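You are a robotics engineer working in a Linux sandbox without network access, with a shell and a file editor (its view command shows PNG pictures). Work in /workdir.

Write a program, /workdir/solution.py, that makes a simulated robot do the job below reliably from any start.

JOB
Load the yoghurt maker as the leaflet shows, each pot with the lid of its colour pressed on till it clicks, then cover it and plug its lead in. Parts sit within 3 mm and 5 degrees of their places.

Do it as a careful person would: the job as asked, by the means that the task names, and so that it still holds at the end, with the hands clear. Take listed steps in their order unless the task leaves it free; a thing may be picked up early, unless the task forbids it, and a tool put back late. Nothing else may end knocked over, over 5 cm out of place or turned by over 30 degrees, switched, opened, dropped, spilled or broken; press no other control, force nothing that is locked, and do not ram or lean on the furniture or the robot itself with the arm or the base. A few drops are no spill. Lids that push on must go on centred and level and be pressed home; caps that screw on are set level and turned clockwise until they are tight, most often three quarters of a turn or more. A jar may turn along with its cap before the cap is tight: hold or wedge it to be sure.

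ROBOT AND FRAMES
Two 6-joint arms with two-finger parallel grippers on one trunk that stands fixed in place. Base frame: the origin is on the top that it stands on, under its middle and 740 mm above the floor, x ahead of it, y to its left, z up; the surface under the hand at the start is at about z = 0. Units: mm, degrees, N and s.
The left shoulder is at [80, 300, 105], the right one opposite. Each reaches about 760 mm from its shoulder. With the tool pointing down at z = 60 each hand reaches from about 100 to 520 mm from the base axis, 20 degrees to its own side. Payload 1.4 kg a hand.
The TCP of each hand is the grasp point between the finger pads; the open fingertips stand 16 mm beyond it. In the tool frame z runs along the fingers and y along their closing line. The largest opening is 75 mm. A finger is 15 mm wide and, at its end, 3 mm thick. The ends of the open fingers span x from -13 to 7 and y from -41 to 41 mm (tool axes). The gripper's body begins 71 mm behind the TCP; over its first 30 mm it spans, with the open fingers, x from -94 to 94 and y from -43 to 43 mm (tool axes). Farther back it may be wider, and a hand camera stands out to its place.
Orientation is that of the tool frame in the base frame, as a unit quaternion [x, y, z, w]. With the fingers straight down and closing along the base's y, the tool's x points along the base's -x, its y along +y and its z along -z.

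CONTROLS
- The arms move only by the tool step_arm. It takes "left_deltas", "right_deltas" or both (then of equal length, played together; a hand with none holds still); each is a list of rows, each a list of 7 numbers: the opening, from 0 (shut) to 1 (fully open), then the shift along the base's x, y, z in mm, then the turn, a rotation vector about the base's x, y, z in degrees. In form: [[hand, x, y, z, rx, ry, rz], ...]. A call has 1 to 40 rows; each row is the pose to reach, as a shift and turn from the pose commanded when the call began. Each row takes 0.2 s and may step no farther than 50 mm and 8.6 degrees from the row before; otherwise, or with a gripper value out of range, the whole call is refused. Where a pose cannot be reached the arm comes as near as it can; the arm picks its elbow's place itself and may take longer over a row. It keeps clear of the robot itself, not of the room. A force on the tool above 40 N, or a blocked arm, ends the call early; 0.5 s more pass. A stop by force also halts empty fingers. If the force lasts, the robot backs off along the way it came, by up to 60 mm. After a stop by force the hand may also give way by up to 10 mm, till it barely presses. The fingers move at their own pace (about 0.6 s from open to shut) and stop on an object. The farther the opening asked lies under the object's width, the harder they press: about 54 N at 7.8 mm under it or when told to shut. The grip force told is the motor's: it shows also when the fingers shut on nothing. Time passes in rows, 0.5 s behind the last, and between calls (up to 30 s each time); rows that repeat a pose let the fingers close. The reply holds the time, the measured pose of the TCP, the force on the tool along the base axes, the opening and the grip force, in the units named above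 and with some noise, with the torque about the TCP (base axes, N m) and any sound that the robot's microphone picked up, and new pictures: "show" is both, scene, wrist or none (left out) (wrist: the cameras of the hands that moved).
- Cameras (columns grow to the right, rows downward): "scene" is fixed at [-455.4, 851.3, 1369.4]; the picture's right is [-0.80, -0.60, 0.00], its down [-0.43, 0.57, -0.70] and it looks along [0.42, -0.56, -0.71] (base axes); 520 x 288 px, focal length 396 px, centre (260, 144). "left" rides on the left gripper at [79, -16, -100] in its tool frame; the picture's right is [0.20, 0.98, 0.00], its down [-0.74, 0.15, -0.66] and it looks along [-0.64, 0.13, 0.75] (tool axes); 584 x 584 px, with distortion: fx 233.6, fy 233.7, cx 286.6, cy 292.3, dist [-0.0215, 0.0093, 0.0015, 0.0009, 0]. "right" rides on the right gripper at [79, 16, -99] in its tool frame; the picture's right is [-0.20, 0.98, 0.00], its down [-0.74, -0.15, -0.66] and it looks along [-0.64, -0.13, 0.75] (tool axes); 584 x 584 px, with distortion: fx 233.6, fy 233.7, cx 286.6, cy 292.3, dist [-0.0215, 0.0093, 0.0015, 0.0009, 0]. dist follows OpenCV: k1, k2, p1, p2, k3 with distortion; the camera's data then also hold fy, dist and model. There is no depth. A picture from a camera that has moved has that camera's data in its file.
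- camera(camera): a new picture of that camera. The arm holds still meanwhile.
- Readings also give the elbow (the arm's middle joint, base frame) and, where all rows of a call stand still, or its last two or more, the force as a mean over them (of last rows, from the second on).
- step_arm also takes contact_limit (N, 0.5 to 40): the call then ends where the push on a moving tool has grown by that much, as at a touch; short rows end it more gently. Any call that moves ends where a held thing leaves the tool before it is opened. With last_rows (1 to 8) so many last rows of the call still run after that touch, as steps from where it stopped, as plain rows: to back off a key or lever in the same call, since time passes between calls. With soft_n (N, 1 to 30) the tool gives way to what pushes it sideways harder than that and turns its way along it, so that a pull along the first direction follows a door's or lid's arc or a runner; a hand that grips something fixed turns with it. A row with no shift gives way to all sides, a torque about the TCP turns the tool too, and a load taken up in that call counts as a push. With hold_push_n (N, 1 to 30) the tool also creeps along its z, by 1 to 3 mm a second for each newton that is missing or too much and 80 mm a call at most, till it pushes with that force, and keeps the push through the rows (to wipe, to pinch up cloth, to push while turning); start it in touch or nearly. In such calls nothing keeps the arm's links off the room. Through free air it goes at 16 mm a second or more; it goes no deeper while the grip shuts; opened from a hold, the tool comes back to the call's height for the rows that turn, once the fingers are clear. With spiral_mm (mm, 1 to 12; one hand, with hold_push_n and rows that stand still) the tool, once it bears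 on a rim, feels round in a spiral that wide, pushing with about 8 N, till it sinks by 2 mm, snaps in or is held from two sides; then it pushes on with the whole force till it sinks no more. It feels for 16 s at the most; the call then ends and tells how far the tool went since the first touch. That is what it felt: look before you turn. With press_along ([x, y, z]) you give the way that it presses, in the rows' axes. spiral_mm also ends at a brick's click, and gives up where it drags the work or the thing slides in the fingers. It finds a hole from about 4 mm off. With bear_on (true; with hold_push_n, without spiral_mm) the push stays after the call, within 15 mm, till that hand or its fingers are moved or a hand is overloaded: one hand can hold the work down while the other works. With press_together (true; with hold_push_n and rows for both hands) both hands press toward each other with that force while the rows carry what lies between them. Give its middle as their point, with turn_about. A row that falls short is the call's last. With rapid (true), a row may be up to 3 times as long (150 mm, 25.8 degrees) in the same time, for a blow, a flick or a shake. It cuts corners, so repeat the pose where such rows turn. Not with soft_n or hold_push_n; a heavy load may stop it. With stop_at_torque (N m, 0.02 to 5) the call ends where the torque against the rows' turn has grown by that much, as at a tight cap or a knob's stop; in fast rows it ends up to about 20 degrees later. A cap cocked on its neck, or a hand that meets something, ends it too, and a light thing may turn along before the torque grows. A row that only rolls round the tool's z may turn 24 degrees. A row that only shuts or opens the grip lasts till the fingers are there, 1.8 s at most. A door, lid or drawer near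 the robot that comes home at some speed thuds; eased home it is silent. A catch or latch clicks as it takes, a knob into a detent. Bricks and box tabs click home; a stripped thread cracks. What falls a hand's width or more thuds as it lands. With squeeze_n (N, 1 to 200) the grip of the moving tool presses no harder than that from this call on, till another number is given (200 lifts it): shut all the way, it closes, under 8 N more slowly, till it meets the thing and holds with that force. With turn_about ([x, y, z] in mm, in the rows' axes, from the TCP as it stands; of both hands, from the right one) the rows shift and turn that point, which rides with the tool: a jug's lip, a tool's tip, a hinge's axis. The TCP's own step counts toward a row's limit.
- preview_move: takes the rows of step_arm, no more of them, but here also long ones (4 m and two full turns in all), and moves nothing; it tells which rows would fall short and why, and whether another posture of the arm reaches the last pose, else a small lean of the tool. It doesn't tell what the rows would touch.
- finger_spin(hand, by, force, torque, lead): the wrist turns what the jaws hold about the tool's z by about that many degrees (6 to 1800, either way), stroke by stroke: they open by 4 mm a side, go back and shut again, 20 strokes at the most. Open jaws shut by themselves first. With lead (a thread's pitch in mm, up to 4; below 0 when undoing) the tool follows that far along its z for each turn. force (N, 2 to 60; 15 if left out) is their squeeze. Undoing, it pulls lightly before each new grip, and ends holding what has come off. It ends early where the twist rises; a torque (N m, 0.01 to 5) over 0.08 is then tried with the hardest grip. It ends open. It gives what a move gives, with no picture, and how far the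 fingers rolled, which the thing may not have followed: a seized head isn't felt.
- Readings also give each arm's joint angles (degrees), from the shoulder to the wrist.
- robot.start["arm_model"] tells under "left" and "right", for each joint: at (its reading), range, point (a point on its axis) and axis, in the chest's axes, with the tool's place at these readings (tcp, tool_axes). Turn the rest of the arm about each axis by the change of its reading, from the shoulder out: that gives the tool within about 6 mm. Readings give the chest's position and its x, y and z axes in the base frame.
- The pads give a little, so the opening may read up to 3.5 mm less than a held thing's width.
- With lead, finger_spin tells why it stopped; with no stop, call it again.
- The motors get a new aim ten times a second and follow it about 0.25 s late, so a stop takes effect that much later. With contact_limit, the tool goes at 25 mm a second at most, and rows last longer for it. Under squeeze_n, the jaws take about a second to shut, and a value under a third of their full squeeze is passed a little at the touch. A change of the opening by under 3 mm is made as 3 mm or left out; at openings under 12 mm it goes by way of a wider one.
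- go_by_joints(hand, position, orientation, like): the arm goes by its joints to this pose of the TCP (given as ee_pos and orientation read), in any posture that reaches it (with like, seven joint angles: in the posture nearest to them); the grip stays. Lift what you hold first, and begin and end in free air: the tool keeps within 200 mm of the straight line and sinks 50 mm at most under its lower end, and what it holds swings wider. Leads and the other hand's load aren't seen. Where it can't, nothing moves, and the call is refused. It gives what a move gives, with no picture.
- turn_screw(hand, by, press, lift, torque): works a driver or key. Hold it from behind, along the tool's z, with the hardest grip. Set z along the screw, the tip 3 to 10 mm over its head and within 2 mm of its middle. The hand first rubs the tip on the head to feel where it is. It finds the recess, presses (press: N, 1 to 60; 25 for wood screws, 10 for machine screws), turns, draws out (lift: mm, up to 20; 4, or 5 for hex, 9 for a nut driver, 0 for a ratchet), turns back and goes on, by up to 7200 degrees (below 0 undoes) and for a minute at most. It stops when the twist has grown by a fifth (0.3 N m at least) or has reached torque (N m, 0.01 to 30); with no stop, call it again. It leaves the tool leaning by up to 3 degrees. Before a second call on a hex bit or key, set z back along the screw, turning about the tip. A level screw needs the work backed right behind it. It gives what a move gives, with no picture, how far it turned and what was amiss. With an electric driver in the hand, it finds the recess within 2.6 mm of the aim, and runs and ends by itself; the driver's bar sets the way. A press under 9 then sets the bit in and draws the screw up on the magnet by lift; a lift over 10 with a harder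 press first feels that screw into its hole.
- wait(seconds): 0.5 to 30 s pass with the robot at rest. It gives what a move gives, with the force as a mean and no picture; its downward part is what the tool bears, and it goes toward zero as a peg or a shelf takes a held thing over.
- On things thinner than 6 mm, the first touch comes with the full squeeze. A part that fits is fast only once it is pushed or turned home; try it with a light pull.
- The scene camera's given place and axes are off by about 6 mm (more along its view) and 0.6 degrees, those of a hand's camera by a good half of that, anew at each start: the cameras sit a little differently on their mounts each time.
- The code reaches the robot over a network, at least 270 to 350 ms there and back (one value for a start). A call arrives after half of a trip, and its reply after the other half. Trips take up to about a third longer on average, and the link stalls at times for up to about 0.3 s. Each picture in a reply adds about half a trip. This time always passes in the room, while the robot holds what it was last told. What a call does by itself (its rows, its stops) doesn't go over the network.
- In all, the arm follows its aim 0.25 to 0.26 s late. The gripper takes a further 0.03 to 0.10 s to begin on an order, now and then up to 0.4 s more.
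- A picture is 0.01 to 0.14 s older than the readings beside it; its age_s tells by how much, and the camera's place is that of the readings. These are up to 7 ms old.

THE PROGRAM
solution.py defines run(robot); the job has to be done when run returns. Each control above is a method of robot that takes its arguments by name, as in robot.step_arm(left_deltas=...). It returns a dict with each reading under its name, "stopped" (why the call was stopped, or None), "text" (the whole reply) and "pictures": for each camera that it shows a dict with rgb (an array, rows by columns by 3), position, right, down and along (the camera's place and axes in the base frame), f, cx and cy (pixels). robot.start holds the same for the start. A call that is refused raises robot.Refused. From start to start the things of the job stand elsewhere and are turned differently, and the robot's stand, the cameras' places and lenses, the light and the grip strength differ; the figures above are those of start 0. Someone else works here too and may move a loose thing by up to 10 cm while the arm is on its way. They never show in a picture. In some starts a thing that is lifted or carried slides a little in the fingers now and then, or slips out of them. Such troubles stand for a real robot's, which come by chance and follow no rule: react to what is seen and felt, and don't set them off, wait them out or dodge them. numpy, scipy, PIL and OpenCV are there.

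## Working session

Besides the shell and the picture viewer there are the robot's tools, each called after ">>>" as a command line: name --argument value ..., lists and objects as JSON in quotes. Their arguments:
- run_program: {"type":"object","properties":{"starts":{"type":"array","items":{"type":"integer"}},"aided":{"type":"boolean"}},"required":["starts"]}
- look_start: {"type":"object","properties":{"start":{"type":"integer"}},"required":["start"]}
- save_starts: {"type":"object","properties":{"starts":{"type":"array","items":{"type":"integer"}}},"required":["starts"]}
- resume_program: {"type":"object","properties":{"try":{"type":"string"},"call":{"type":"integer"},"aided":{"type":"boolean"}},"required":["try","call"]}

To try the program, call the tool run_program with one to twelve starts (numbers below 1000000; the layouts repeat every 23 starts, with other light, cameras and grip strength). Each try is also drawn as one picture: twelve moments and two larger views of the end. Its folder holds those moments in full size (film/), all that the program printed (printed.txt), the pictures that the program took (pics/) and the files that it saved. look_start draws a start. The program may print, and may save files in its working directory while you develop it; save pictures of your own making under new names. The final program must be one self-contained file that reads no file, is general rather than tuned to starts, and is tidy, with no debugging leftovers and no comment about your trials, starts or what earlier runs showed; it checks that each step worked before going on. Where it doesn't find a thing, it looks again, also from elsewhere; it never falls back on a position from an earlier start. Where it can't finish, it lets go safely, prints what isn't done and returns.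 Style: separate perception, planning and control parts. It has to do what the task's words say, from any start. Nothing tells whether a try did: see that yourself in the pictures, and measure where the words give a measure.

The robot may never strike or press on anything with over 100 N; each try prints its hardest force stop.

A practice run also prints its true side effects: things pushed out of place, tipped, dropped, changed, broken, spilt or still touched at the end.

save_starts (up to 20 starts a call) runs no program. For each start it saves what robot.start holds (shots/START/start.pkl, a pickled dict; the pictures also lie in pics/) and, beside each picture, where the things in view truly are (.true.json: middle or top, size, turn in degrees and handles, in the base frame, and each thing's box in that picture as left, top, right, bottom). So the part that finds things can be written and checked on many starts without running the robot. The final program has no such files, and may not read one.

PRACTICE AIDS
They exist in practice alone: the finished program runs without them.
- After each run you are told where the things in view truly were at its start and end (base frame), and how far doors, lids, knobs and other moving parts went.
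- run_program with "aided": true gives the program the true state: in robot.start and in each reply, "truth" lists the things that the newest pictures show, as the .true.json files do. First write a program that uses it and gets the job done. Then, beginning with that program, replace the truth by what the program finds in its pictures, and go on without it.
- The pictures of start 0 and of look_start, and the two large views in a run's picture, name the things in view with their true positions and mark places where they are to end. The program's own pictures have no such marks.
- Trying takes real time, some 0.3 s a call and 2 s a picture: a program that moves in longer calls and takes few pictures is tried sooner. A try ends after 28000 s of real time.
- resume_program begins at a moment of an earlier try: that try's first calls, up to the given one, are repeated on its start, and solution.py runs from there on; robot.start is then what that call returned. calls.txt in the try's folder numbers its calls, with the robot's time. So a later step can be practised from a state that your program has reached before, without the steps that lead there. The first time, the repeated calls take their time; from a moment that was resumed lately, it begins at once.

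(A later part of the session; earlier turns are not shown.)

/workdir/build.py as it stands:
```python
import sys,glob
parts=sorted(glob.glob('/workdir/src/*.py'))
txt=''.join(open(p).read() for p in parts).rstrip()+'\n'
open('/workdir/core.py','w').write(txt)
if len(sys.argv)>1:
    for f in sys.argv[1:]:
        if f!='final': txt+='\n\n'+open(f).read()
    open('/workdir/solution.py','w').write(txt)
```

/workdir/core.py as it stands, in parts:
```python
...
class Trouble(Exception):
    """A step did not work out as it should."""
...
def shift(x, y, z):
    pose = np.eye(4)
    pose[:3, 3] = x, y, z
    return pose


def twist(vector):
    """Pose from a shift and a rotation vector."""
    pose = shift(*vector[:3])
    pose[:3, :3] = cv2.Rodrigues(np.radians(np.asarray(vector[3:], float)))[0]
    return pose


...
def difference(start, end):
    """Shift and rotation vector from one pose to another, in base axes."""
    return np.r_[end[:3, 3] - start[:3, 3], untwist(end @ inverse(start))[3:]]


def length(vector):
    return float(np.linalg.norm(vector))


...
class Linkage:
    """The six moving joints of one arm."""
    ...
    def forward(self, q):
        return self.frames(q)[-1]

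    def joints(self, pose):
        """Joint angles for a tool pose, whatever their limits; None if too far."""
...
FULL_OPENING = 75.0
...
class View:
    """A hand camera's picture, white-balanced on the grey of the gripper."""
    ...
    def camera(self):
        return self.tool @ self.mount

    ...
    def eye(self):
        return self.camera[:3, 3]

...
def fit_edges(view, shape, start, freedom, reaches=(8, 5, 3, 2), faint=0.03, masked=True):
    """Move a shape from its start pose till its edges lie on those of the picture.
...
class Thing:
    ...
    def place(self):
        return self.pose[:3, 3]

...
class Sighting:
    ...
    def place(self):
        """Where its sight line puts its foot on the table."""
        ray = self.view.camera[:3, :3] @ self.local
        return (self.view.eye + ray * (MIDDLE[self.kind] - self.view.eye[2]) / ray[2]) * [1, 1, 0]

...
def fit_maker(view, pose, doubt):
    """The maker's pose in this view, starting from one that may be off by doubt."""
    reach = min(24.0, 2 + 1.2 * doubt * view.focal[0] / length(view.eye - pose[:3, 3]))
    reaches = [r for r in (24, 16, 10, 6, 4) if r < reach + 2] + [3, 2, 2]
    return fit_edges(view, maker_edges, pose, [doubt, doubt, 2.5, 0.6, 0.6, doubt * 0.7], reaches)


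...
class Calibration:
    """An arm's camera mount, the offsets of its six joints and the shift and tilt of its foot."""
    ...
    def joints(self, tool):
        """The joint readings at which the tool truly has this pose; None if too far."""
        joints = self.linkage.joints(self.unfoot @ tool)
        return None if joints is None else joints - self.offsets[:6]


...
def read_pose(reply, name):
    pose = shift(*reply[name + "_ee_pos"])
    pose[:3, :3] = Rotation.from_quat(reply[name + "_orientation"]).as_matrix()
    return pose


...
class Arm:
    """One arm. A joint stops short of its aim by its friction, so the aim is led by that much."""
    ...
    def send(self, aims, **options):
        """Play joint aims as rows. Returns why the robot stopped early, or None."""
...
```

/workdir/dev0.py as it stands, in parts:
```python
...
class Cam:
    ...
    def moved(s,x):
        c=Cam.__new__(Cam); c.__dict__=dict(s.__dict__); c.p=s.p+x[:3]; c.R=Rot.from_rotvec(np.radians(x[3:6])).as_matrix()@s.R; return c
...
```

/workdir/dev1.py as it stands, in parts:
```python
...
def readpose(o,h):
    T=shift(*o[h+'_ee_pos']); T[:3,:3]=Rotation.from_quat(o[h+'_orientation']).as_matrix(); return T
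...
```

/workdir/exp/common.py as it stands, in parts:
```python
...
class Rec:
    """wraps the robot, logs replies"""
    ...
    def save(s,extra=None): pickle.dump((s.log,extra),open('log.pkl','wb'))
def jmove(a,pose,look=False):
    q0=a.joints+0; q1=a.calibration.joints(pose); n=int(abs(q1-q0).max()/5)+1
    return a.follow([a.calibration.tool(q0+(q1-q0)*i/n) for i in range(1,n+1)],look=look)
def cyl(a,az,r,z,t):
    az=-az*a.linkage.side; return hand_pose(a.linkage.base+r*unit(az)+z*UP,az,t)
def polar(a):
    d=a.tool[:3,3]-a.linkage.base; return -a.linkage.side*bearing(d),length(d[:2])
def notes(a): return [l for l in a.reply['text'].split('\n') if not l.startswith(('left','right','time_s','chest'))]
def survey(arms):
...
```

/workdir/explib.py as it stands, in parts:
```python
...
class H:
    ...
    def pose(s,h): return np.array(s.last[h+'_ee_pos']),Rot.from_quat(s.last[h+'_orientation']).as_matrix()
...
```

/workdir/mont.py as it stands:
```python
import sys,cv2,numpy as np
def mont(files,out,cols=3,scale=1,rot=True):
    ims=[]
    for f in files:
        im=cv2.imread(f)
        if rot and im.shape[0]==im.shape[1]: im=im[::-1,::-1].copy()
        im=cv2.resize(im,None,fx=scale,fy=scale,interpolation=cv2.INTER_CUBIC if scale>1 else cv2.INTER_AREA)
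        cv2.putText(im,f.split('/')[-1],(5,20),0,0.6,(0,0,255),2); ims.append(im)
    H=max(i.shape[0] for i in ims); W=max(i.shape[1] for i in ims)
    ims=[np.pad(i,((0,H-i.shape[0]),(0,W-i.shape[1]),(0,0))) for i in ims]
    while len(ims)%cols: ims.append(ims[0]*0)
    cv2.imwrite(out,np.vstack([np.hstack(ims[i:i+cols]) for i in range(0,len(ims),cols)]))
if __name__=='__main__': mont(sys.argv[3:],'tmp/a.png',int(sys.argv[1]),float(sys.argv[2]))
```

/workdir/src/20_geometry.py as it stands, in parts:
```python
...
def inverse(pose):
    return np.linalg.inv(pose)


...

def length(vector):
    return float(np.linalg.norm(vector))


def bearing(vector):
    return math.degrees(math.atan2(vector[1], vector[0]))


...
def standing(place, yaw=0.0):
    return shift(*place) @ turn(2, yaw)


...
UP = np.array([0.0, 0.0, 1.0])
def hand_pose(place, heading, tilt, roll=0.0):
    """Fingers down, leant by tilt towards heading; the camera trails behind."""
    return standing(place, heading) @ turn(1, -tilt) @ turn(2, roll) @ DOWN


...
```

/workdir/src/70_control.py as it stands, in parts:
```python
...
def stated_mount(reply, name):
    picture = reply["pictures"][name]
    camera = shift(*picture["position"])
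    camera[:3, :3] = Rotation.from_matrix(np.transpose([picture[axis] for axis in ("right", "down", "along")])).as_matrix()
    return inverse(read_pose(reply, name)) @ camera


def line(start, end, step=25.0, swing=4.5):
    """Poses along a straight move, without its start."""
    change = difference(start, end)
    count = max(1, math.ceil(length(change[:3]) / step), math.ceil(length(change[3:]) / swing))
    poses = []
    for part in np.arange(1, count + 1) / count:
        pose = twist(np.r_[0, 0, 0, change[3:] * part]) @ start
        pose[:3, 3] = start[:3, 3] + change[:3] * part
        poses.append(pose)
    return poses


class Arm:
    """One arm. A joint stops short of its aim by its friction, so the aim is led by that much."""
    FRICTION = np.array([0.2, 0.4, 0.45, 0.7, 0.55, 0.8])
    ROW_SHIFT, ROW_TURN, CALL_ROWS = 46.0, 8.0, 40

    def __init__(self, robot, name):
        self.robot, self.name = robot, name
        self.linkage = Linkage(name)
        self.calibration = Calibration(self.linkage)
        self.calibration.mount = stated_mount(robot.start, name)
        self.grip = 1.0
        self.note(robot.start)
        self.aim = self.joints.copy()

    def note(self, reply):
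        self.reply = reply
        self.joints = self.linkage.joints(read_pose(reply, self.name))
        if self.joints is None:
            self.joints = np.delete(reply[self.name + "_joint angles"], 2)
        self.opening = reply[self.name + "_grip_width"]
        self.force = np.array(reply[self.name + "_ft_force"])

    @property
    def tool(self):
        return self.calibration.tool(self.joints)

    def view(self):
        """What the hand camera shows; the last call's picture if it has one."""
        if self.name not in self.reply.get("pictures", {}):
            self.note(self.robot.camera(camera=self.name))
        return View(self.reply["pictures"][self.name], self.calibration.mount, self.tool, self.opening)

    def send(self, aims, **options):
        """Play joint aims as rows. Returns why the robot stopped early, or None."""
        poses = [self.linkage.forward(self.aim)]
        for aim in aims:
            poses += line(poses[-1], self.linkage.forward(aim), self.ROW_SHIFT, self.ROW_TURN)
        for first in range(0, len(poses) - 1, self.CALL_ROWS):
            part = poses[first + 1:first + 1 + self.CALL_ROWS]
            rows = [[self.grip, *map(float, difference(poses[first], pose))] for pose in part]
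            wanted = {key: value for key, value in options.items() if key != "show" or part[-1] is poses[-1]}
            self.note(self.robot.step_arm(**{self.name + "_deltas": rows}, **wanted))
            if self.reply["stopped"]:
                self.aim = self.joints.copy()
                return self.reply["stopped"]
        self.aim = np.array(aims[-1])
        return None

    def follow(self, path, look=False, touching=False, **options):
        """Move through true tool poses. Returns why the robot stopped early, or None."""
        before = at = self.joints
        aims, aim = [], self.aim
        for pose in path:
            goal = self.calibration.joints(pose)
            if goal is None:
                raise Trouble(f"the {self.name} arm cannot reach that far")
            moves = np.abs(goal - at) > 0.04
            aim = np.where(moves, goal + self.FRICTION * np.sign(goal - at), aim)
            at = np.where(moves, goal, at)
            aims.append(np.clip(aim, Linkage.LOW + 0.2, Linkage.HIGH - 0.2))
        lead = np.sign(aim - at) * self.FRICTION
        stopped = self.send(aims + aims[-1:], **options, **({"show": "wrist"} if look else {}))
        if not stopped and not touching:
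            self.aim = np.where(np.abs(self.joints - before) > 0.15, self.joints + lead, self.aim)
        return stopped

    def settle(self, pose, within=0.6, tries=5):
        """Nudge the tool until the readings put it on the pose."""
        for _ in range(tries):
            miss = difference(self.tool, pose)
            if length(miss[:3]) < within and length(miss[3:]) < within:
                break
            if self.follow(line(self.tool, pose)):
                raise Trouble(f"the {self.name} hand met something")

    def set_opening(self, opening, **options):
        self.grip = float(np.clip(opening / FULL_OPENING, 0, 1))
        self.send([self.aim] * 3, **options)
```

```bash
cd /workdir && cat > tmp/f1.py <<'E'
from dev1 import *
L,(rec,offs,mounts,M)=pickle.load(open('runs/008_start1/log.pkl','rb'))
k=Linkage('right'); C=readpose(L[0],'right'); out=[]
for o in L[1:]:
    n,kw=o['call']
    if 'right_deltas' in kw:
        r=np.array(kw['right_deltas'][-1][1:]); C2=twist(np.r_[0,0,0,r[3:]])@C; C2[:3,3]=C[:3,3]+r[:3]; C=C2
        out.append((k.joints(C),k.joints(readpose(o,'right')),np.delete(o['right_joint angles'],2),len(kw['right_deltas'])))
for i in range(8,40):
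    c,q,qq,n=out[i]; print(i,n,'dc',c-out[i-1][0],'dq',q-out[i-1][1],'lag',c-q)
import matplotlib
E
./py tmp/f1.py
```

```text
8 5 dc [ -0.73  16.71  -4.87 -11.23   1.32   3.11] dq [ -0.61  16.58  -4.44 -11.41   0.8    2.16] lag [-0.14 -0.05 -0.2  -0.42  0.37  0.47]
9 2 dc [ 0.58 -1.43  1.23  1.66 -1.7  -2.34] dq [ 0.35 -1.31  1.17  0.43 -0.91 -1.28] lag [ 0.09 -0.16 -0.14  0.81 -0.42 -0.6 ]
10 2 dc [-0.57  1.49 -1.73 -1.59  1.42  2.14] dq [-0.42  1.23 -1.57 -0.38  0.51  1.05] lag [-0.07  0.1  -0.29 -0.4   0.49  0.49]
11 2 dc [ 0.65 -1.34  1.64  1.6  -1.3  -2.11] dq [ 0.53 -1.13  1.17  0.67 -0.38 -1.06] lag [ 0.05 -0.12  0.18  0.52 -0.43 -0.55]
12 2 dc [-0.69  1.39 -1.33 -1.88  1.28  2.15] dq [-0.62  1.02 -0.88 -0.74  0.38  1.08] lag [-0.02  0.25 -0.27 -0.61  0.48  0.52]
13 2 dc [-0.24 -1.14  1.16  1.76 -1.44 -2.68] dq [-0.14 -0.62  0.66  0.83 -0.49 -1.38] lag [-0.11 -0.28  0.23  0.32 -0.48 -0.78]
14 2 dc [ 0.01  1.08 -1.29 -1.87  1.27  1.89] dq [-0.05  0.55 -0.61 -1.25  0.35  0.64] lag [-0.06  0.25 -0.45 -0.3   0.44  0.46]
15 2 dc [ 0.01 -1.08  1.12  2.18 -1.3  -1.94] dq [ 0.04 -0.58  0.56  1.45 -0.36 -0.77] lag [-0.09 -0.25  0.11  0.43 -0.5  -0.71]
16 2 dc [ 0.    1.1  -1.24 -2.07  1.28  2.02] dq [-0.15  0.76 -1.16 -0.78  0.33  0.53] lag [ 0.07  0.09  0.02 -0.85  0.45  0.77]
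17 2 dc [ 3.69  3.71 -2.17 -1.07  0.64  3.  ] dq [ 3.4   3.63 -2.02 -1.33  0.44  2.88] lag [ 0.36  0.17 -0.13 -0.59  0.65  0.9 ]
18 2 dc [-0.52  0.06 -0.14  1.68  0.2   0.12] dq [-0.23  0.14 -0.25  0.69  0.48  0.39] lag [ 0.07  0.08 -0.03  0.4   0.38  0.63]
19 2 dc [ 0.51 -0.79  0.99 -1.8  -1.37 -1.87] dq [ 0.59 -0.9   1.24 -1.04 -0.44 -0.49] lag [-0.01  0.19 -0.28 -0.36 -0.55 -0.74]
20 2 dc [-0.87  1.62 -2.06  2.05  1.27  1.83] dq [-0.98  1.66 -2.12  1.06  0.16  0.37] lag [ 0.1   0.15 -0.22  0.63  0.57  0.72]
21 3 dc [-2.33 -6.5   5.78  0.52 -1.81 -4.48] dq [-2.21 -5.86  4.89  1.12 -0.89 -3.38] lag [-0.03 -0.49  0.67  0.03 -0.35 -0.39]
22 2 dc [-0.13  0.98  0.   -2.02  1.3   2.07] dq [-0.16  0.49  0.31 -1.31  0.55  1.06] lag [-0.   -0.01  0.36 -0.68  0.4   0.62]
23 2 dc [-0.01 -1.1  -1.23  2.09 -1.49 -2.18] dq [ 0.01 -1.01 -0.62  0.87 -0.63 -1.04] lag [-0.02 -0.1  -0.25  0.54 -0.46 -0.51]
24 2 dc [-0.01  1.51  1.19 -1.58  1.34  2.06] dq [ 0.01  1.25  0.89 -0.34  0.55  1.05] lag [-0.04  0.16  0.04 -0.7   0.33  0.5 ]
25 2 dc [-0.04 -3.81  2.71 -0.68 -1.43 -2.23] dq [-0.02 -3.54  2.78 -0.8  -0.58 -1.29] lag [-0.07 -0.11 -0.02 -0.58 -0.53 -0.44]
26 2 dc [-0.    1.31 -0.96  1.53  1.36  2.25] dq [-0.04  0.63 -0.38  0.18  0.28  1.19] lag [-0.03  0.57 -0.6   0.77  0.55  0.62]
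27 2 dc [ 0.   -0.92  1.23 -1.46  0.01 -2.13] dq [ 0.03 -0.14  0.56 -0.17  0.23 -1.05] lag [-0.06 -0.21  0.08 -0.52  0.33 -0.46]
28 2 dc [ 0.   -0.01 -1.11  1.49 -1.35  2.12] dq [ 0.15 -0.28 -0.71  0.52 -0.52  1.39] lag [-0.21  0.07 -0.33  0.46 -0.5   0.27]
29 2 dc [-1.52  1.8  -0.52 -1.49 -0.04 -3.76] dq [-1.66  1.9  -0.96 -0.23 -0.16 -2.82] lag [-0.06 -0.04  0.12 -0.8  -0.38 -0.67]
30 2 dc [ 0.54 -1.7   1.34  1.56  1.19  2.25] dq [ 0.5  -1.35  1.09  0.41  0.67  1.11] lag [-0.03 -0.39  0.37  0.34  0.15  0.46]
31 2 dc [-0.77  1.25 -1.53 -1.68 -1.69 -2.06] dq [-0.83  1.12 -1.38 -0.55 -1.24 -1.24] lag [ 0.03 -0.26  0.22 -0.79 -0.31 -0.36]
32 2 dc [ 0.88 -1.47  1.62  1.7   1.77  2.38] dq [ 0.69 -1.62  1.71  0.25  1.08  1.24] lag [ 0.22 -0.12  0.14  0.66  0.38  0.78]
33 2 dc [ 1.81  4.23 -4.9   0.54  0.11  1.5 ] dq [ 1.81  3.99 -4.73  0.88  0.1   1.8 ] lag [ 0.22  0.13 -0.03  0.31  0.4   0.48]
34 2 dc [-0.   -1.35  1.65 -1.75 -0.01 -1.89] dq [ 0.05 -0.67  1.01 -0.55  0.01 -0.87] lag [ 0.17 -0.55  0.6  -0.89  0.38 -0.54]
35 2 dc [-0.39  0.91 -1.15  1.59  0.01  2.18] dq [-0.28  0.32 -0.58  0.35 -0.03  0.99] lag [0.06 0.03 0.03 0.35 0.41 0.65]
36 2 dc [ 0.63 -1.    1.21 -1.55 -0.   -2.02] dq [ 0.39 -0.49  0.65 -0.36  0.02 -1.11] lag [ 0.3  -0.48  0.59 -0.84  0.39 -0.26]
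37 2 dc [-1.68  2.7  -3.17  1.94 -1.39 -0.4 ] dq [-1.46  1.92 -2.2   0.47 -0.68 -0.35] lag [ 0.08  0.31 -0.39  0.63 -0.32 -0.31]
38 2 dc [ 0.58  0.   -0.1   0.08  1.5  -0.05] dq [ 0.49  0.42 -0.52  0.17  0.75 -0.07] lag [ 0.18 -0.1   0.04  0.54  0.43 -0.29]
39 2 dc [-0.71 -1.22  1.32 -1.49 -1.45  0.  ] dq [-0.35 -0.78  0.78 -0.09 -0.39  0.04] lag [-0.18 -0.54  0.58 -0.87 -0.63 -0.33]Traceback (most recent call last):
  File "/workdir/tmp/f1.py", line 11, in <module>
    import matplotlib
ModuleNotFoundError: No module named 'matplotlib'
```

```bash
cd /workdir && cat > exp/e2.py <<'E'
def run(robot):
    r=Rec(robot); a=Arm(r,'right'); k=a.linkage
    D=np.array([0.15,0.45,0.5,0.7,0.5,0.65])
    def go(aims): a.send(aims)
    def ramp(to,n): return [a.aim+(to-a.aim)*i/n for i in range(1,n+1)]
    def slow(goal,it,f=1.,v=.25):
        e=goal-a.joints; to=np.where(abs(e)>.08,goal+f*D*np.sign(e),a.aim)
        go(ramp(to,int(abs(to-a.aim).max()/v)+1)+[to])
    def dither(goal,it,amp=1.8,n=5,rep=2):
        if it==0: a.bias=np.zeros(6)
        else: a.bias+=.7*(goal-a.joints)
        c=goal+a.bias; A=ramp(c,2)
        for i in range(n): A+=[c+D*amp*(1-i/n)*(-1)**i]*rep
        go(A+[c])
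    def plain(goal,it):
        if it==0: go(ramp(goal,2)+[goal])
        else:
            T=k.forward(a.aim); T[:3,3]+=(k.forward(goal)-k.forward(a.joints))[:3,3]; go([k.joints(T)]*2)
    def three(goal,it):
        if it==0: return slow(goal,it)
        # wrist stays, joints 1-3 fix the position
        q=a.joints; p=k.forward(q)[:3,3]; J=np.stack([(k.forward(q+e*.01)[:3,3]-p)/.01 for e in np.eye(6)[:3]],1)
        e=np.r_[np.linalg.solve(J,k.forward(goal)[:3,3]-p),0,0,0]; lag=a.aim-q
        to=np.where(abs(e)>.04,q+e+np.sign(e)*np.maximum(.8*D,lag*np.sign(e)),a.aim)
        go(ramp(to,int(abs(to-a.aim).max()/.25)+1)+[to])
    S=dict(plain=plain,slow=slow,slow8=lambda g,i:slow(g,i,.8),dith=dither,dith1=lambda g,i:dither(g,i,2.5,8,1),dith3=lambda g,i:dither(g,i,1.4,4,2),three=three)
    jmove(a,cyl(a,*polar(a),200,18)); a.aim=a.joints.copy()
    C=read_pose(r.start,'right')
    def sync():
        C=read_pose(r.start,'right')
        for o in r.log[1:]:
            w=np.array(o['call'][1]['right_deltas'][-1][1:]); C2=twist(np.r_[0,0,0,w[3:]])@C; C2[:3,3]=C[:3,3]+w[:3]; C=C2
        a.aim=k.joints(C)
    for name,f in S.items():
        rng=np.random.default_rng(0); E=[];O=[]; t0=a.reply['time_s']
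        for base in (cyl(a,0,250,140,15),cyl(a,0,400,140,15)):
            jmove(a,base); sync()
            for i in range(5):
                goal=shift(*rng.normal(0,4,3))@base; e=[]
                for it in range(3): f(k.joints(goal),it); e.append(difference(k.forward(a.joints),goal))
                E.append([length(x[:3]) for x in e]); O.append(length(e[-1][3:]))
        print(name,'mean',np.mean(E,0),'max',np.max(E,0),'rot',np.round([np.mean(O),np.max(O)],1),'t',round((a.reply['time_s']-t0)/30,1))
    r.save()
E
python3 build.py exp/common.py exp/e2.py
```

```text
(no output)
```

>>> run_program --starts '[1]' --aided true

```text
start 1: the program ran to its end; ended at 592 s after 225 calls; force stops 0; side effects: none; picture: runs/009_start1/film.png
truly, at the start (base frame, mm): yoghurt maker middle [352.0, -292.0, 26.0], turned -90.0 degrees; plain yoghurt pot middle [429.0, -564.0, 32.0], turned 51.0 degrees; damson yoghurt pot middle [263.0, -489.0, 32.0], turned 25.0 degrees; quince yoghurt pot middle [430.0, -472.0, 32.0], turned -16.0 degrees; damson yoghurt pot middle [538.0, -400.0, 32.0], turned -42.0 degrees; quince yoghurt pot middle [140.0, -585.0, 32.0], turned 128.0 degrees; damson yoghurt pot middle [405.0, -678.0, 32.0], turned -62.0 degrees; quince yoghurt pot middle [534.0, -484.0, 32.0], turned 98.0 degrees; clear cover middle [544.0, 38.0, 42.0], turned -92.0 degrees; white pot lid middle [363.0, 59.0, 8.0], turned -93.0 degrees; purple pot lid middle [136.0, 169.0, 8.0], turned -114.0 degrees; yellow pot lid middle [143.0, -206.0, 8.0], turned 25.0 degrees; purple pot lid middle [150.0, -69.0, 8.0], turned -96.0 degrees; yellow pot lid middle [234.0, -595.0, 8.0], turned 26.0 degrees; purple pot lid middle [293.0,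 -50.0, 8.0], turned -109.0 degrees; yellow pot lid middle [314.0, 162.0, 8.0], turned 149.0 degrees
truly, at the end (base frame, mm): yoghurt maker middle [352.0, -292.0, 26.0], turned -90.0 degrees; plain yoghurt pot middle [429.0, -564.0, 32.0], turned 51.0 degrees; damson yoghurt pot middle [263.0, -489.0, 32.0], turned 25.0 degrees; quince yoghurt pot middle [430.0, -472.0, 32.0], turned -16.0 degrees; damson yoghurt pot middle [538.0, -400.0, 32.0], turned -42.0 degrees; quince yoghurt pot middle [140.0, -585.0, 32.0], turned 128.0 degrees; damson yoghurt pot middle [405.0, -678.0, 32.0], turned -62.0 degrees; quince yoghurt pot middle [534.0, -484.0, 32.0], turned 98.0 degrees; clear cover middle [544.0, 38.0, 42.0], turned -92.0 degrees; white pot lid middle [363.0, 59.0, 8.0], turned -93.0 degrees; purple pot lid middle [136.0, 169.0, 8.0], turned -114.0 degrees; yellow pot lid middle [143.0, -206.0, 8.0], turned 25.0 degrees; purple pot lid middle [150.0, -69.0, 8.0], turned -96.0 degrees; purple pot lid middle [293.0, -50.0, 8.0], turned -109.0 degrees; yellow pot lid middle [314.0, 162.0, 8.0], turned 149.0 degrees; lead plug middle [277.0, -120.0, 8.0], turned 90.0 degrees
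plain mean [1.9 1.  1.2] max [2.8 2.9 2.1] rot [0.5 0.8] t 1.6
slow mean [1.9 1.9 2.4] max [3.8 4.8 5.8] rot [0.4 1. ] t 2.7
slow8 mean [1.4 1.5 1.7] max [1.9 3.8 3. ] rot [0.3 0.7] t 2.5
dith mean [1.2 1.4 1.1] max [1.8 2.8 2. ] rot [0.2 0.4] t 3.7
dith1 mean [1.5 1.5 1.4] max [2.9 2.1 3.3] rot [0.2 0.5] t 3.5
dith3 mean [1.2 1.2 1.5] max [2.7 2.1 5.6] rot [0.3 0.8] t 3.3
three mean [2.3 1.5 1.8] max [4.5 2.7 4.7] rot [0.6 1.2] t 2.4
```

```bash
cd /workdir && python3 - <<'E'
p='src/70_control.py'; s=open(p).read()
a=s.index('def line(')
s=s[:a]+'''class Arm:
    """One arm. It is told true poses, and corrects what its soft joints leave over."""
    ROW_SHIFT, ROW_TURN, CALL_ROWS = 46.0, 8.0, 40

    def __init__(self, robot, name):
        self.robot, self.name = robot, name
        self.linkage = Linkage(name)
        self.calibration = Calibration(self.linkage)
        self.calibration.mount = stated_mount(robot.start, name)
        self.grip = 1.0
        self.note(robot.start)
        self.aim = self.read

    def note(self, reply):
        self.reply, self.read = reply, read_pose(reply, self.name)
        self.joints = self.linkage.joints(self.read)
        if self.joints is None:
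            self.joints = np.delete(reply[self.name + "_joint angles"], 2)
        self.opening = reply[self.name + "_grip_width"]
        self.force = np.array(reply[self.name + "_ft_force"])

    @property
    def tool(self):
        return self.calibration.tool(self.joints)

    def view(self):
        """What the hand camera shows; the last call's picture if it has one."""
        if self.name not in self.reply.get("pictures", {}):
            self.note(self.robot.camera(camera=self.name))
        return View(self.reply["pictures"][self.name], self.calibration.mount, self.tool, self.opening)

    def as_read(self, pose):
        joints = self.calibration.joints(pose)
        if joints is None:
            raise Trouble(f"the {self.name} arm cannot reach that far")
        return self.linkage.forward(joints)

    def send(self, aims, look=False, **options):
        """Play aims as rows. Returns why the robot stopped early, or None."""
        poses = [self.aim]
        for aim in aims:
            poses += line(poses[-1], aim, self.ROW_SHIFT, self.ROW_TURN)
        for first in range(0, len(poses) - 1, self.CALL_ROWS):
            part = poses[first + 1:first + 1 + self.CALL_ROWS]
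            rows = [[self.grip, *map(float, difference(poses[first], pose))] for pose in part]
            show = {"show": "wrist"} if look and part[-1] is poses[-1] else {}
            self.note(self.robot.step_arm(**{self.name + "_deltas": rows}, **show, **options))
            self.aim = part[-1]
            if self.reply["stopped"] or "out of reach" in self.reply["text"]:
                self.aim = self.read
                return self.reply["stopped"] or "out of reach"
        return None

    def follow(self, path, **options):
        """Move through true poses, leaving the joints' lag as it comes."""
        aims = [self.as_read(pose) for pose in path]
        return self.send(aims + aims[-1:], **options)

    def nudge(self, pose, step=12.0, **options):
        """Move straight to a true pose nearby, keeping up the lead that the aim has now."""
        change = difference(self.read, self.as_read(pose))
        if length(change[3:]) < 0.9:
            change[3:] = 0
        aim = moved(self.aim, change)
        return self.send(line(self.aim, aim, step) + [aim], **options)

    def settle(self, pose, within=0.7, tries=5):
        """Nudge the tool until the readings put it straight over or under the pose."""
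        for _ in range(tries):
            miss = difference(self.tool, pose)
            if length(miss[:2]) < within and abs(miss[2]) < 2 and length(miss[3:]) < 1.3:
                break
            if self.nudge(pose):
                raise Trouble(f"the {self.name} hand met something")

    def set_opening(self, opening, **options):
        self.grip = float(np.clip(opening / FULL_OPENING, 0, 1))
        self.send([self.aim] * 4, **options)

'''
open(p,'w').write(s)
p='src/20_geometry.py'; s=open(p).read()
s=s.replace('''def length(vector):''','''def moved(pose, change):
    """The inverse of difference."""
    result = twist(np.r_[0, 0, 0, change[3:]]) @ pose
    result[:3, 3] = pose[:3, 3] + change[:3]
    return result


def line(start, end, step=25.0, swing=4.5):
    """Poses along a straight move, without its start."""
    change = difference(start, end)
    count = max(1, math.ceil(length(change[:3]) / step), math.ceil(length(change[3:]) / swing))
    return [moved(start, change * (index + 1) / count) for index in range(count)]


def raised(pose, height):
    return shift(0, 0, height) @ pose


def length(vector):''')
open(p,'w').write(s)
E
cat >> exp/common.py <<'E'
def tru(r,name,near):
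    c=[t for t in r.now if name in t['name']]
    if not c: return None
    t=min(c,key=lambda t:length(np.array(t['centre'][:2])-near[:2])); return t['centre'],t['tilt'],t['yaw']
def radial(a,P,z,t,d=0): return hand_pose(np.r_[P[:2],z],bearing(P-a.linkage.base)+d,t)
def st(a,tag=''): print(tag,a.tool[:3,3],'F',a.force,'w',a.opening,a.reply[a.name+'_grasp_force'],a.reply['stopped'],notes(a))
def over(a,pose,look=True):
    T=a.tool
    if T[2,3]<140: a.follow(line(T,raised(T,140-T[2,3])))
    jmove(a,raised(pose,max(0,140-pose[2,3]))); a.follow(line(a.tool,pose),look=look)
def descend(a,pose,hs=(12,5,0)):
    for h in hs: a.nudge(raised(pose,h))
    a.settle(pose)
def grab(r,a,kind,col,P,z,t=15,d=0,**k):
    th=Thing(kind,col,standing(P)); over(a,radial(a,P,z+65,t,d))
    f=fit_edges(a.view(),th.edges,th.pose,[8,8,3,0,0,0],(14,8,5,3,2)); P=f.pose[:3,3]; print('fit',P,round(f.share,2))
    descend(a,radial(a,P,z+P[2],t,d),(20,0)); a.set_opening(0,look=True,**k); st(a,'grip')
    held=inverse(a.tool)@f.pose; held[1,3]=0
    a.follow(line(a.tool,raised(a.tool,60)),look=True)
    return th,held
def upright(a,held,P,head):
    """tool pose that puts the held thing upright at P with the tool heading"""
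    T=inverse(held); return standing(P,head-bearing(np.cross(T[:3,1],UP)))@T
E
cat > exp/e3.py <<'E'
def run(robot):
    r=Rec(robot); L,R=Arm(r,'left'),Arm(r,'right')
    V,M,G=survey([L,R]); a=R; ex=dict(off=[x.calibration.offsets for x in (L,R)],mount=[x.calibration.mount for x in (L,R)],M=M,G=[(g[0].kind,g[0].colour,g[0].place) for g in G],n=len(r.log))
    pickle.dump(ex,open('cal.pkl','wb'))
    near=lambda kind,P:min([g[0] for g in G if g[0].kind==kind],key=lambda s:length(s.place[:2]-P))
    try:
        s=near('pot',[263,-489]); th,held=grab(r,a,'pot',s.colour,s.place,45); print(tru(r,'pot',a.tool[:3,3]),(a.tool@held)[:3,3])
        over(a,upright(a,held,M[:3,3]+[0,0,75],0)); v=a.view(); v.blockers=[(a.tool@held,29,66)]; f=fit_maker(v,M,4); print(f.pose[:3,3],f.share,tru(r,'yoghurt pot',a.tool[:3,3]),(a.tool@held)[:3,3])
        W=f.pose[:3,3]; descend(a,upright(a,held,W+[0,0,49],0)); a.view(); print(tru(r,'yoghurt pot',a.tool[:3,3]),(a.tool@held)[:3,3]-W)
        for z in (38,30,26,22,18,14,10):
            if a.nudge(upright(a,held,W+[0,0,z],0)) or a.force[2]>18: st(a); break
            print(z,(a.tool@held)[:3,3]-W,a.force,notes(a))
        a.set_opening(68,look=True); print(tru(r,'yoghurt pot',a.tool[:3,3])); a.follow(line(a.tool,raised(a.tool,50)),look=True); top=tru(r,'yoghurt pot',a.tool[:3,3]); print(top); a.set_opening(75)
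        s=near('lid',[143,-206]); th,held=grab(r,a,'lid',s.colour,s.place,19); print(tru(r,'lid',a.tool[:3,3]),(a.tool@held)[:3,3])
        Z=top[0][2]+32
        over(a,upright(a,held,M[:3,3]+[0,0,Z+25],0)); v=a.view(); v.blockers=[(a.tool@held,29,17),(M,29,Z)]; f=fit_maker(v,M,4); W=f.pose[:3,3];print(W,f.share,tru(r,'lid',a.tool[:3,3]),(a.tool@held)[:3,3])
        descend(a,upright(a,held,W+[0,0,Z+4],0)); a.view(); print(tru(r,'lid',a.tool[:3,3]),(a.tool@held)[:3,3]-W)
        for k in range(10):
            o=a.send([raised(a.aim,-3)]*2); print((a.tool@held)[:3,3]-W,a.force,a.opening,notes(a))
            if o or 'click' in a.reply['text']: break
        a.view(); print(tru(r,'lid',a.tool[:3,3]))
        a.set_opening(70); a.follow(line(a.tool,raised(a.tool,50)),look=True); print(tru(r,'lid',a.tool[:3,3]))
    finally: r.save(ex)
E
python3 build.py exp/common.py exp/e3.py
```

```text
(no output)
```

>>> run_program --starts '[1]' --aided true

```text
start 1: the program crashed; ended at 76 s after 31 calls; force stops 0; side effects: ym pot is still touched; picture: runs/010_start1/film.png
truly, at the start (base frame, mm): yoghurt maker middle [352.0, -292.0, 26.0], turned -90.0 degrees; plain yoghurt pot middle [429.0, -564.0, 32.0], turned 51.0 degrees; damson yoghurt pot middle [263.0, -489.0, 32.0], turned 25.0 degrees; quince yoghurt pot middle [430.0, -472.0, 32.0], turned -16.0 degrees; damson yoghurt pot middle [538.0, -400.0, 32.0], turned -42.0 degrees; quince yoghurt pot middle [140.0, -585.0, 32.0], turned 128.0 degrees; damson yoghurt pot middle [405.0, -678.0, 32.0], turned -62.0 degrees; quince yoghurt pot middle [534.0, -484.0, 32.0], turned 98.0 degrees; clear cover middle [544.0, 38.0, 42.0], turned -92.0 degrees; white pot lid middle [363.0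, 59.0, 8.0], turned -93.0 degrees; purple pot lid middle [136.0, 169.0, 8.0], turned -114.0 degrees; yellow pot lid middle [143.0, -206.0, 8.0], turned 25.0 degrees; purple pot lid middle [150.0, -69.0, 8.0], turned -96.0 degrees; yellow pot lid middle [234.0, -595.0, 8.0], turned 26.0 degrees; purple pot lid middle [293.0, -50.0, 8.0], turned -109.0 degrees; yellow pot lid middle [314.0, 162.0, 8.0], turned 149.0 degrees
truly, at the end (base frame, mm): yoghurt maker middle [352.0, -292.0, 26.0], turned -90.0 degrees; plain yoghurt pot middle [429.0, -564.0, 32.0], turned 51.0 degrees; damson yoghurt pot middle [353.0, -300.0, 83.0], turned 69.0 degrees; quince yoghurt pot middle [430.0, -472.0, 32.0], turned -16.0 degrees; damson yoghurt pot middle [538.0, -400.0, 32.0], turned -42.0 degrees; damson yoghurt pot middle [405.0, -678.0, 32.0], turned -62.0 degrees; quince yoghurt pot middle [534.0, -484.0, 32.0], turned 98.0 degrees; clear cover middle [544.0, 38.0, 42.0], turned -92.0 degrees; white pot lid middle [363.0, 59.0, 8.0], turned -93.0 degrees; yellow pot lid middle [143.0, -206.0, 8.0], turned 25.0 degrees; purple pot lid middle [150.0, -69.0, 8.0], turned -96.0 degrees; yellow pot lid middle [234.0, -595.0, 8.0], turned 26.0 degrees; purple pot lid middle [293.0, -50.0, 8.0], turned -109.0 degrees; yellow pot lid middle [314.0, 162.0, 8.0], turned 149.0 degrees; lead plug middle [277.0, -120.0, 8.0], turned 90.0 degrees; leaflet middle [706.0, -372.0, 133.0], turned -91.0 degrees
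fit [ 263.3 -494.6    0.9] 0.95
grip [ 262.6 -493.8   45.1] F [ 1.5 -1.3  2.3] w 53.3 56.8 None []
([264.0, -490.0, 90.0], 0, 25.0) [ 263.4 -496.3   59.3]
[ 355.5 -305.7    2.5] 0.7333333333333333 ([348.0, -300.0, 106.0], 1, 69.0) [ 349.8 -305.9   73.8]
Traceback (most recent call last):
  File "solution.py", line 849, in run
    W=f.pose[:3,3]; descend(a,upright(a,held,W+[0,0,49],0)); a.view(); print(tru(r,'yoghurt pot',a.tool[:3,3]),(a.tool@held)[:3,3]-W)
                                                             ~~~~~~^^
  File "solution.py", line 727, in view
    self.note(self.robot.camera(camera=self.name))
    ~~~~~~~~~^^^^^^^^^^^^^^^^^^^^^^^^^^^^^^^^^^^^^
  File "solution.py", line 713, in note
    self.reply, self.read = reply, read_pose(reply, self.name)
                                   ~~~~~~~~~^^^^^^^^^^^^^^^^^^
  File "solution.py", line 687, in read_pose
    pose = shift(*reply[name + "_ee_pos"])
                  ~~~~~^^^^^^^^^^^^^^^^^^
KeyError: 'right_ee_pos'
```

```bash
cd /workdir && python3 - <<'E'
p='src/70_control.py'; s=open(p).read()
s=s.replace('''        if self.name not in self.reply.get("pictures", {}):
            self.note(self.robot.camera(camera=self.name))
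        return View(self.reply["pictures"][self.name], self.calibration.mount, self.tool, self.opening)
''','''        if self.name not in self.reply.get("pictures", {}):
            self.send([self.aim], look=True)
        return View(self.reply["pictures"][self.name], self.calibration.mount, self.tool, self.opening)
''')
open(p,'w').write(s)
E
python3 build.py exp/common.py exp/e3.py
```

```text
(no output)
```

>>> run_program --starts '[1]' --aided true

```text
start 1: the program crashed; ended at 102 s after 47 calls; force stops 0; side effects: none; picture: runs/011_start1/film.png
truly, at the start (base frame, mm): yoghurt maker middle [352.0, -292.0, 26.0], turned -90.0 degrees; plain yoghurt pot middle [429.0, -564.0, 32.0], turned 51.0 degrees; damson yoghurt pot middle [263.0, -489.0, 32.0], turned 25.0 degrees; quince yoghurt pot middle [430.0, -472.0, 32.0], turned -16.0 degrees; damson yoghurt pot middle [538.0, -400.0, 32.0], turned -42.0 degrees; quince yoghurt pot middle [140.0, -585.0, 32.0], turned 128.0 degrees; damson yoghurt pot middle [405.0, -678.0, 32.0], turned -62.0 degrees; quince yoghurt pot middle [534.0, -484.0, 32.0], turned 98.0 degrees; clear cover middle [544.0, 38.0, 42.0], turned -92.0 degrees; white pot lid middle [363.0, 59.0, 8.0], turned -93.0 degrees; purple pot lid middle [136.0, 169.0, 8.0], turned -114.0 degrees; yellow pot lid middle [143.0, -206.0, 8.0], turned 25.0 degrees; purple pot lid middle [150.0, -69.0, 8.0], turned -96.0 degrees; yellow pot lid middle [234.0, -595.0, 8.0], turned 26.0 degrees; purple pot lid middle [293.0, -50.0, 8.0], turned -109.0 degrees; yellow pot lid middle [314.0, 162.0, 8.0], turned 149.0 degrees
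truly, at the end (base frame, mm): yoghurt maker middle [353.0, -293.0, 26.0], turned -90.0 degrees; plain yoghurt pot middle [429.0, -564.0, 32.0], turned 51.0 degrees; damson yoghurt pot middle [354.0, -300.0, 56.0], turned 70.0 degrees; quince yoghurt pot middle [430.0, -472.0, 32.0], turned -16.0 degrees; damson yoghurt pot middle [538.0, -400.0, 32.0], turned -42.0 degrees; quince yoghurt pot middle [140.0, -585.0, 32.0], turned 128.0 degrees; damson yoghurt pot middle [405.0, -678.0, 32.0], turned -62.0 degrees; quince yoghurt pot middle [534.0, -484.0, 32.0], turned 98.0 degrees; clear cover middle [544.0, 38.0, 42.0], turned -92.0 degrees; white pot lid middle [363.0, 59.0, 8.0], turned -93.0 degrees; purple pot lid middle [136.0, 169.0, 8.0], turned -114.0 degrees; yellow pot lid middle [143.0, -206.0, 8.0], turned 25.0 degrees; purple pot lid middle [150.0, -69.0, 8.0], turned -96.0 degrees; purple pot lid middle [293.0, -50.0, 8.0], turned -109.0 degrees; yellow pot lid middle [314.0, 162.0, 8.0], turned 149.0 degrees; lead plug middle [277.0, -120.0, 8.0], turned 90.0 degrees
fit [ 263.9 -494.7    0.4] 0.86
grip [ 264.5 -494.8   45.6] F [-0.6 -0.4  0.1] w 53.3 57.2 None []
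([264.0, -490.0, 88.0], 0, 25.0) [ 264.6 -496.2   57.3]
[ 356.7 -305.4    2.4] 0.7268041237113402 ([347.0, -298.0, 108.0], 1, 69.0) [ 349.2 -303.2   75.5]
([354.0, -300.0, 83.0], 1, 69.0) [ 0.4 -0.3 48.7]
38 [-1.1  0.1 38.6] [ 0.5  0.7 -1.2] []
30 [ 1.1  0.6 29.2] [-0.6  0.4 -0.3] []
26 [ 0.3 -0.  25.9] [-0.7  0.6 -0.2] []
22 [ 0.5  0.5 22.3] [-0.1  0.4 -1.4] []
18 [ 0.3 -0.2 20.8] [ 1.8 -0.6 10.5] []
 [ 357.  -305.3   66.3] F [-2.4  0.4 25.3] w 52.9 57.4 None []
([354.0, -300.0, 56.0], 0, 70.0)
([354.0, -300.0, 56.0], 0, 70.0)
fit [ 145.9 -207.4   -0.7] 0.98
Traceback (most recent call last):
  File "solution.py", line 854, in run
    s=near('lid',[143,-206]); th,held=grab(r,a,'lid',s.colour,s.place,19); print(tru(r,'lid',a.tool[:3,3]),(a.tool@held)[:3,3])
                                      ~~~~^^^^^^^^^^^^^^^^^^^^^^^^^^^^^^^
  File "solution.py", line 832, in grab
    descend(a,radial(a,P,z+P[2],t,d),(20,0)); a.set_opening(0,look=True,**k); st(a,'grip')
    ~~~~~~~^^^^^^^^^^^^^^^^^^^^^^^^^^^^^^^^^
  File "solution.py", line 828, in descend
    a.settle(pose)
    ~~~~~~~~^^^^^^
  File "solution.py", line 772, in settle
    raise Trouble(f"the {self.name} hand met something")
<run_path>.Trouble: the right hand met something
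```

```bash
cd /workdir && ./py -c "
import pickle
L,ex=pickle.load(open('runs/011_start1/log.pkl','rb'))
for o in L[-3:]:
  print(o['stopped'],[l for l in o['text'].split('\n') if not l.startswith(('left','chest'))])
print(ex['n'],ex['off'])
"; tail -5 runs/011_start1/calls.txt | cut -c1-200; ./py mont.py 3 1 $(ls runs/011_start1/pics/*right.png | tail -8 | head -8 | sed -n '2p;4p;5p;6p;7p;8p')
```

```text
None ['time_s: 99.3', 'right_ee_pos: [139.8, -208.9, 112.5]', 'right_orientation: [-0.413, 0.902, 0.074, 0.098]', 'right_ft_force: [1.0, 2.1, 1.3]', 'right_wrist_torque: [0.02, 0.01, -0.03]', 'right_grip_width: 75.1', 'right_grasp_force: 0.1', 'right_joint angles: [44.6, -37.7, 0.0, 131.8, 72.4, 85.9, -4.1]', 'right_elbow: [-40.9, -399.1, 314.1]', "right hand out of reach, approached as far as the arm can: row 1 (row 1: the arm would meet the robot's body; short by 12.0 mm and 0.0 degrees)", "right joints allow a turn about the tool's z of: [100.0, 0.0]"]
None ['time_s: 100.4', 'right_ee_pos: [139.7, -209.0, 112.4]', 'right_orientation: [-0.413, 0.902, 0.074, 0.098]', 'right_ft_force: [0.2, -0.1, 0.7]', 'right_wrist_torque: [0.0, -0.01, -0.01]', 'right_grip_width: 75.1', 'right_grasp_force: 0.1', 'right_joint angles: [44.6, -37.7, 0.0, 131.8, 72.4, 85.9, -4.1]', 'right_elbow: [-40.9, -399.1, 314.1]', "right hand out of reach, approached as far as the arm can: row 1 (row 1: the arm would meet the robot's body; short by 10.0 mm and 0.0 degrees)", "right joints allow a turn about the tool's z of: [100.0, 0.0]"]
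None ['time_s: 101.5', 'right_ee_pos: [139.7, -209.0, 112.4]', 'right_orientation: [-0.413, 0.902, 0.074, 0.098]', 'right_ft_force: [-0.2, 1.1, 1.3]', 'right_wrist_torque: [-0.03, 0.04, -0.06]', 'right_grip_width: 75.1', 'right_grasp_force: 0.0', 'right_joint angles: [44.6, -37.7, 0.0, 131.8, 72.4, 85.9, -4.1]', 'right_elbow: [-40.9, -399.1, 314.1]', "right hand out of reach, approached as far as the arm can: row 1 (row 1: the arm would meet the robot's body; short by 10.0 mm and 0.0 degrees)", "right joints allow a turn about the tool's z of: [100.0, 0.0]"]
15 [array([ 0.09387738,  0.03256525, -0.16587187, -0.50839533,  0.66515645,
        3.2092652 ,  3.21678939,  0.24853814,  1.05986934,  0.11404663,
       -0.51831115]), array([ 0.42787423,  0.09165725, -0.16169248, -0.88839692,  3.31548425,
        2.26772582, -3.21680174, -0.24854104,  1.31085271, -0.00705925,
       -0.2960497 ])]
43 96.7 s step_arm
44 98.0 s step_arm
45 99.3 s step_arm
46 100.4 s step_arm
47 101.5 s step_arm
```

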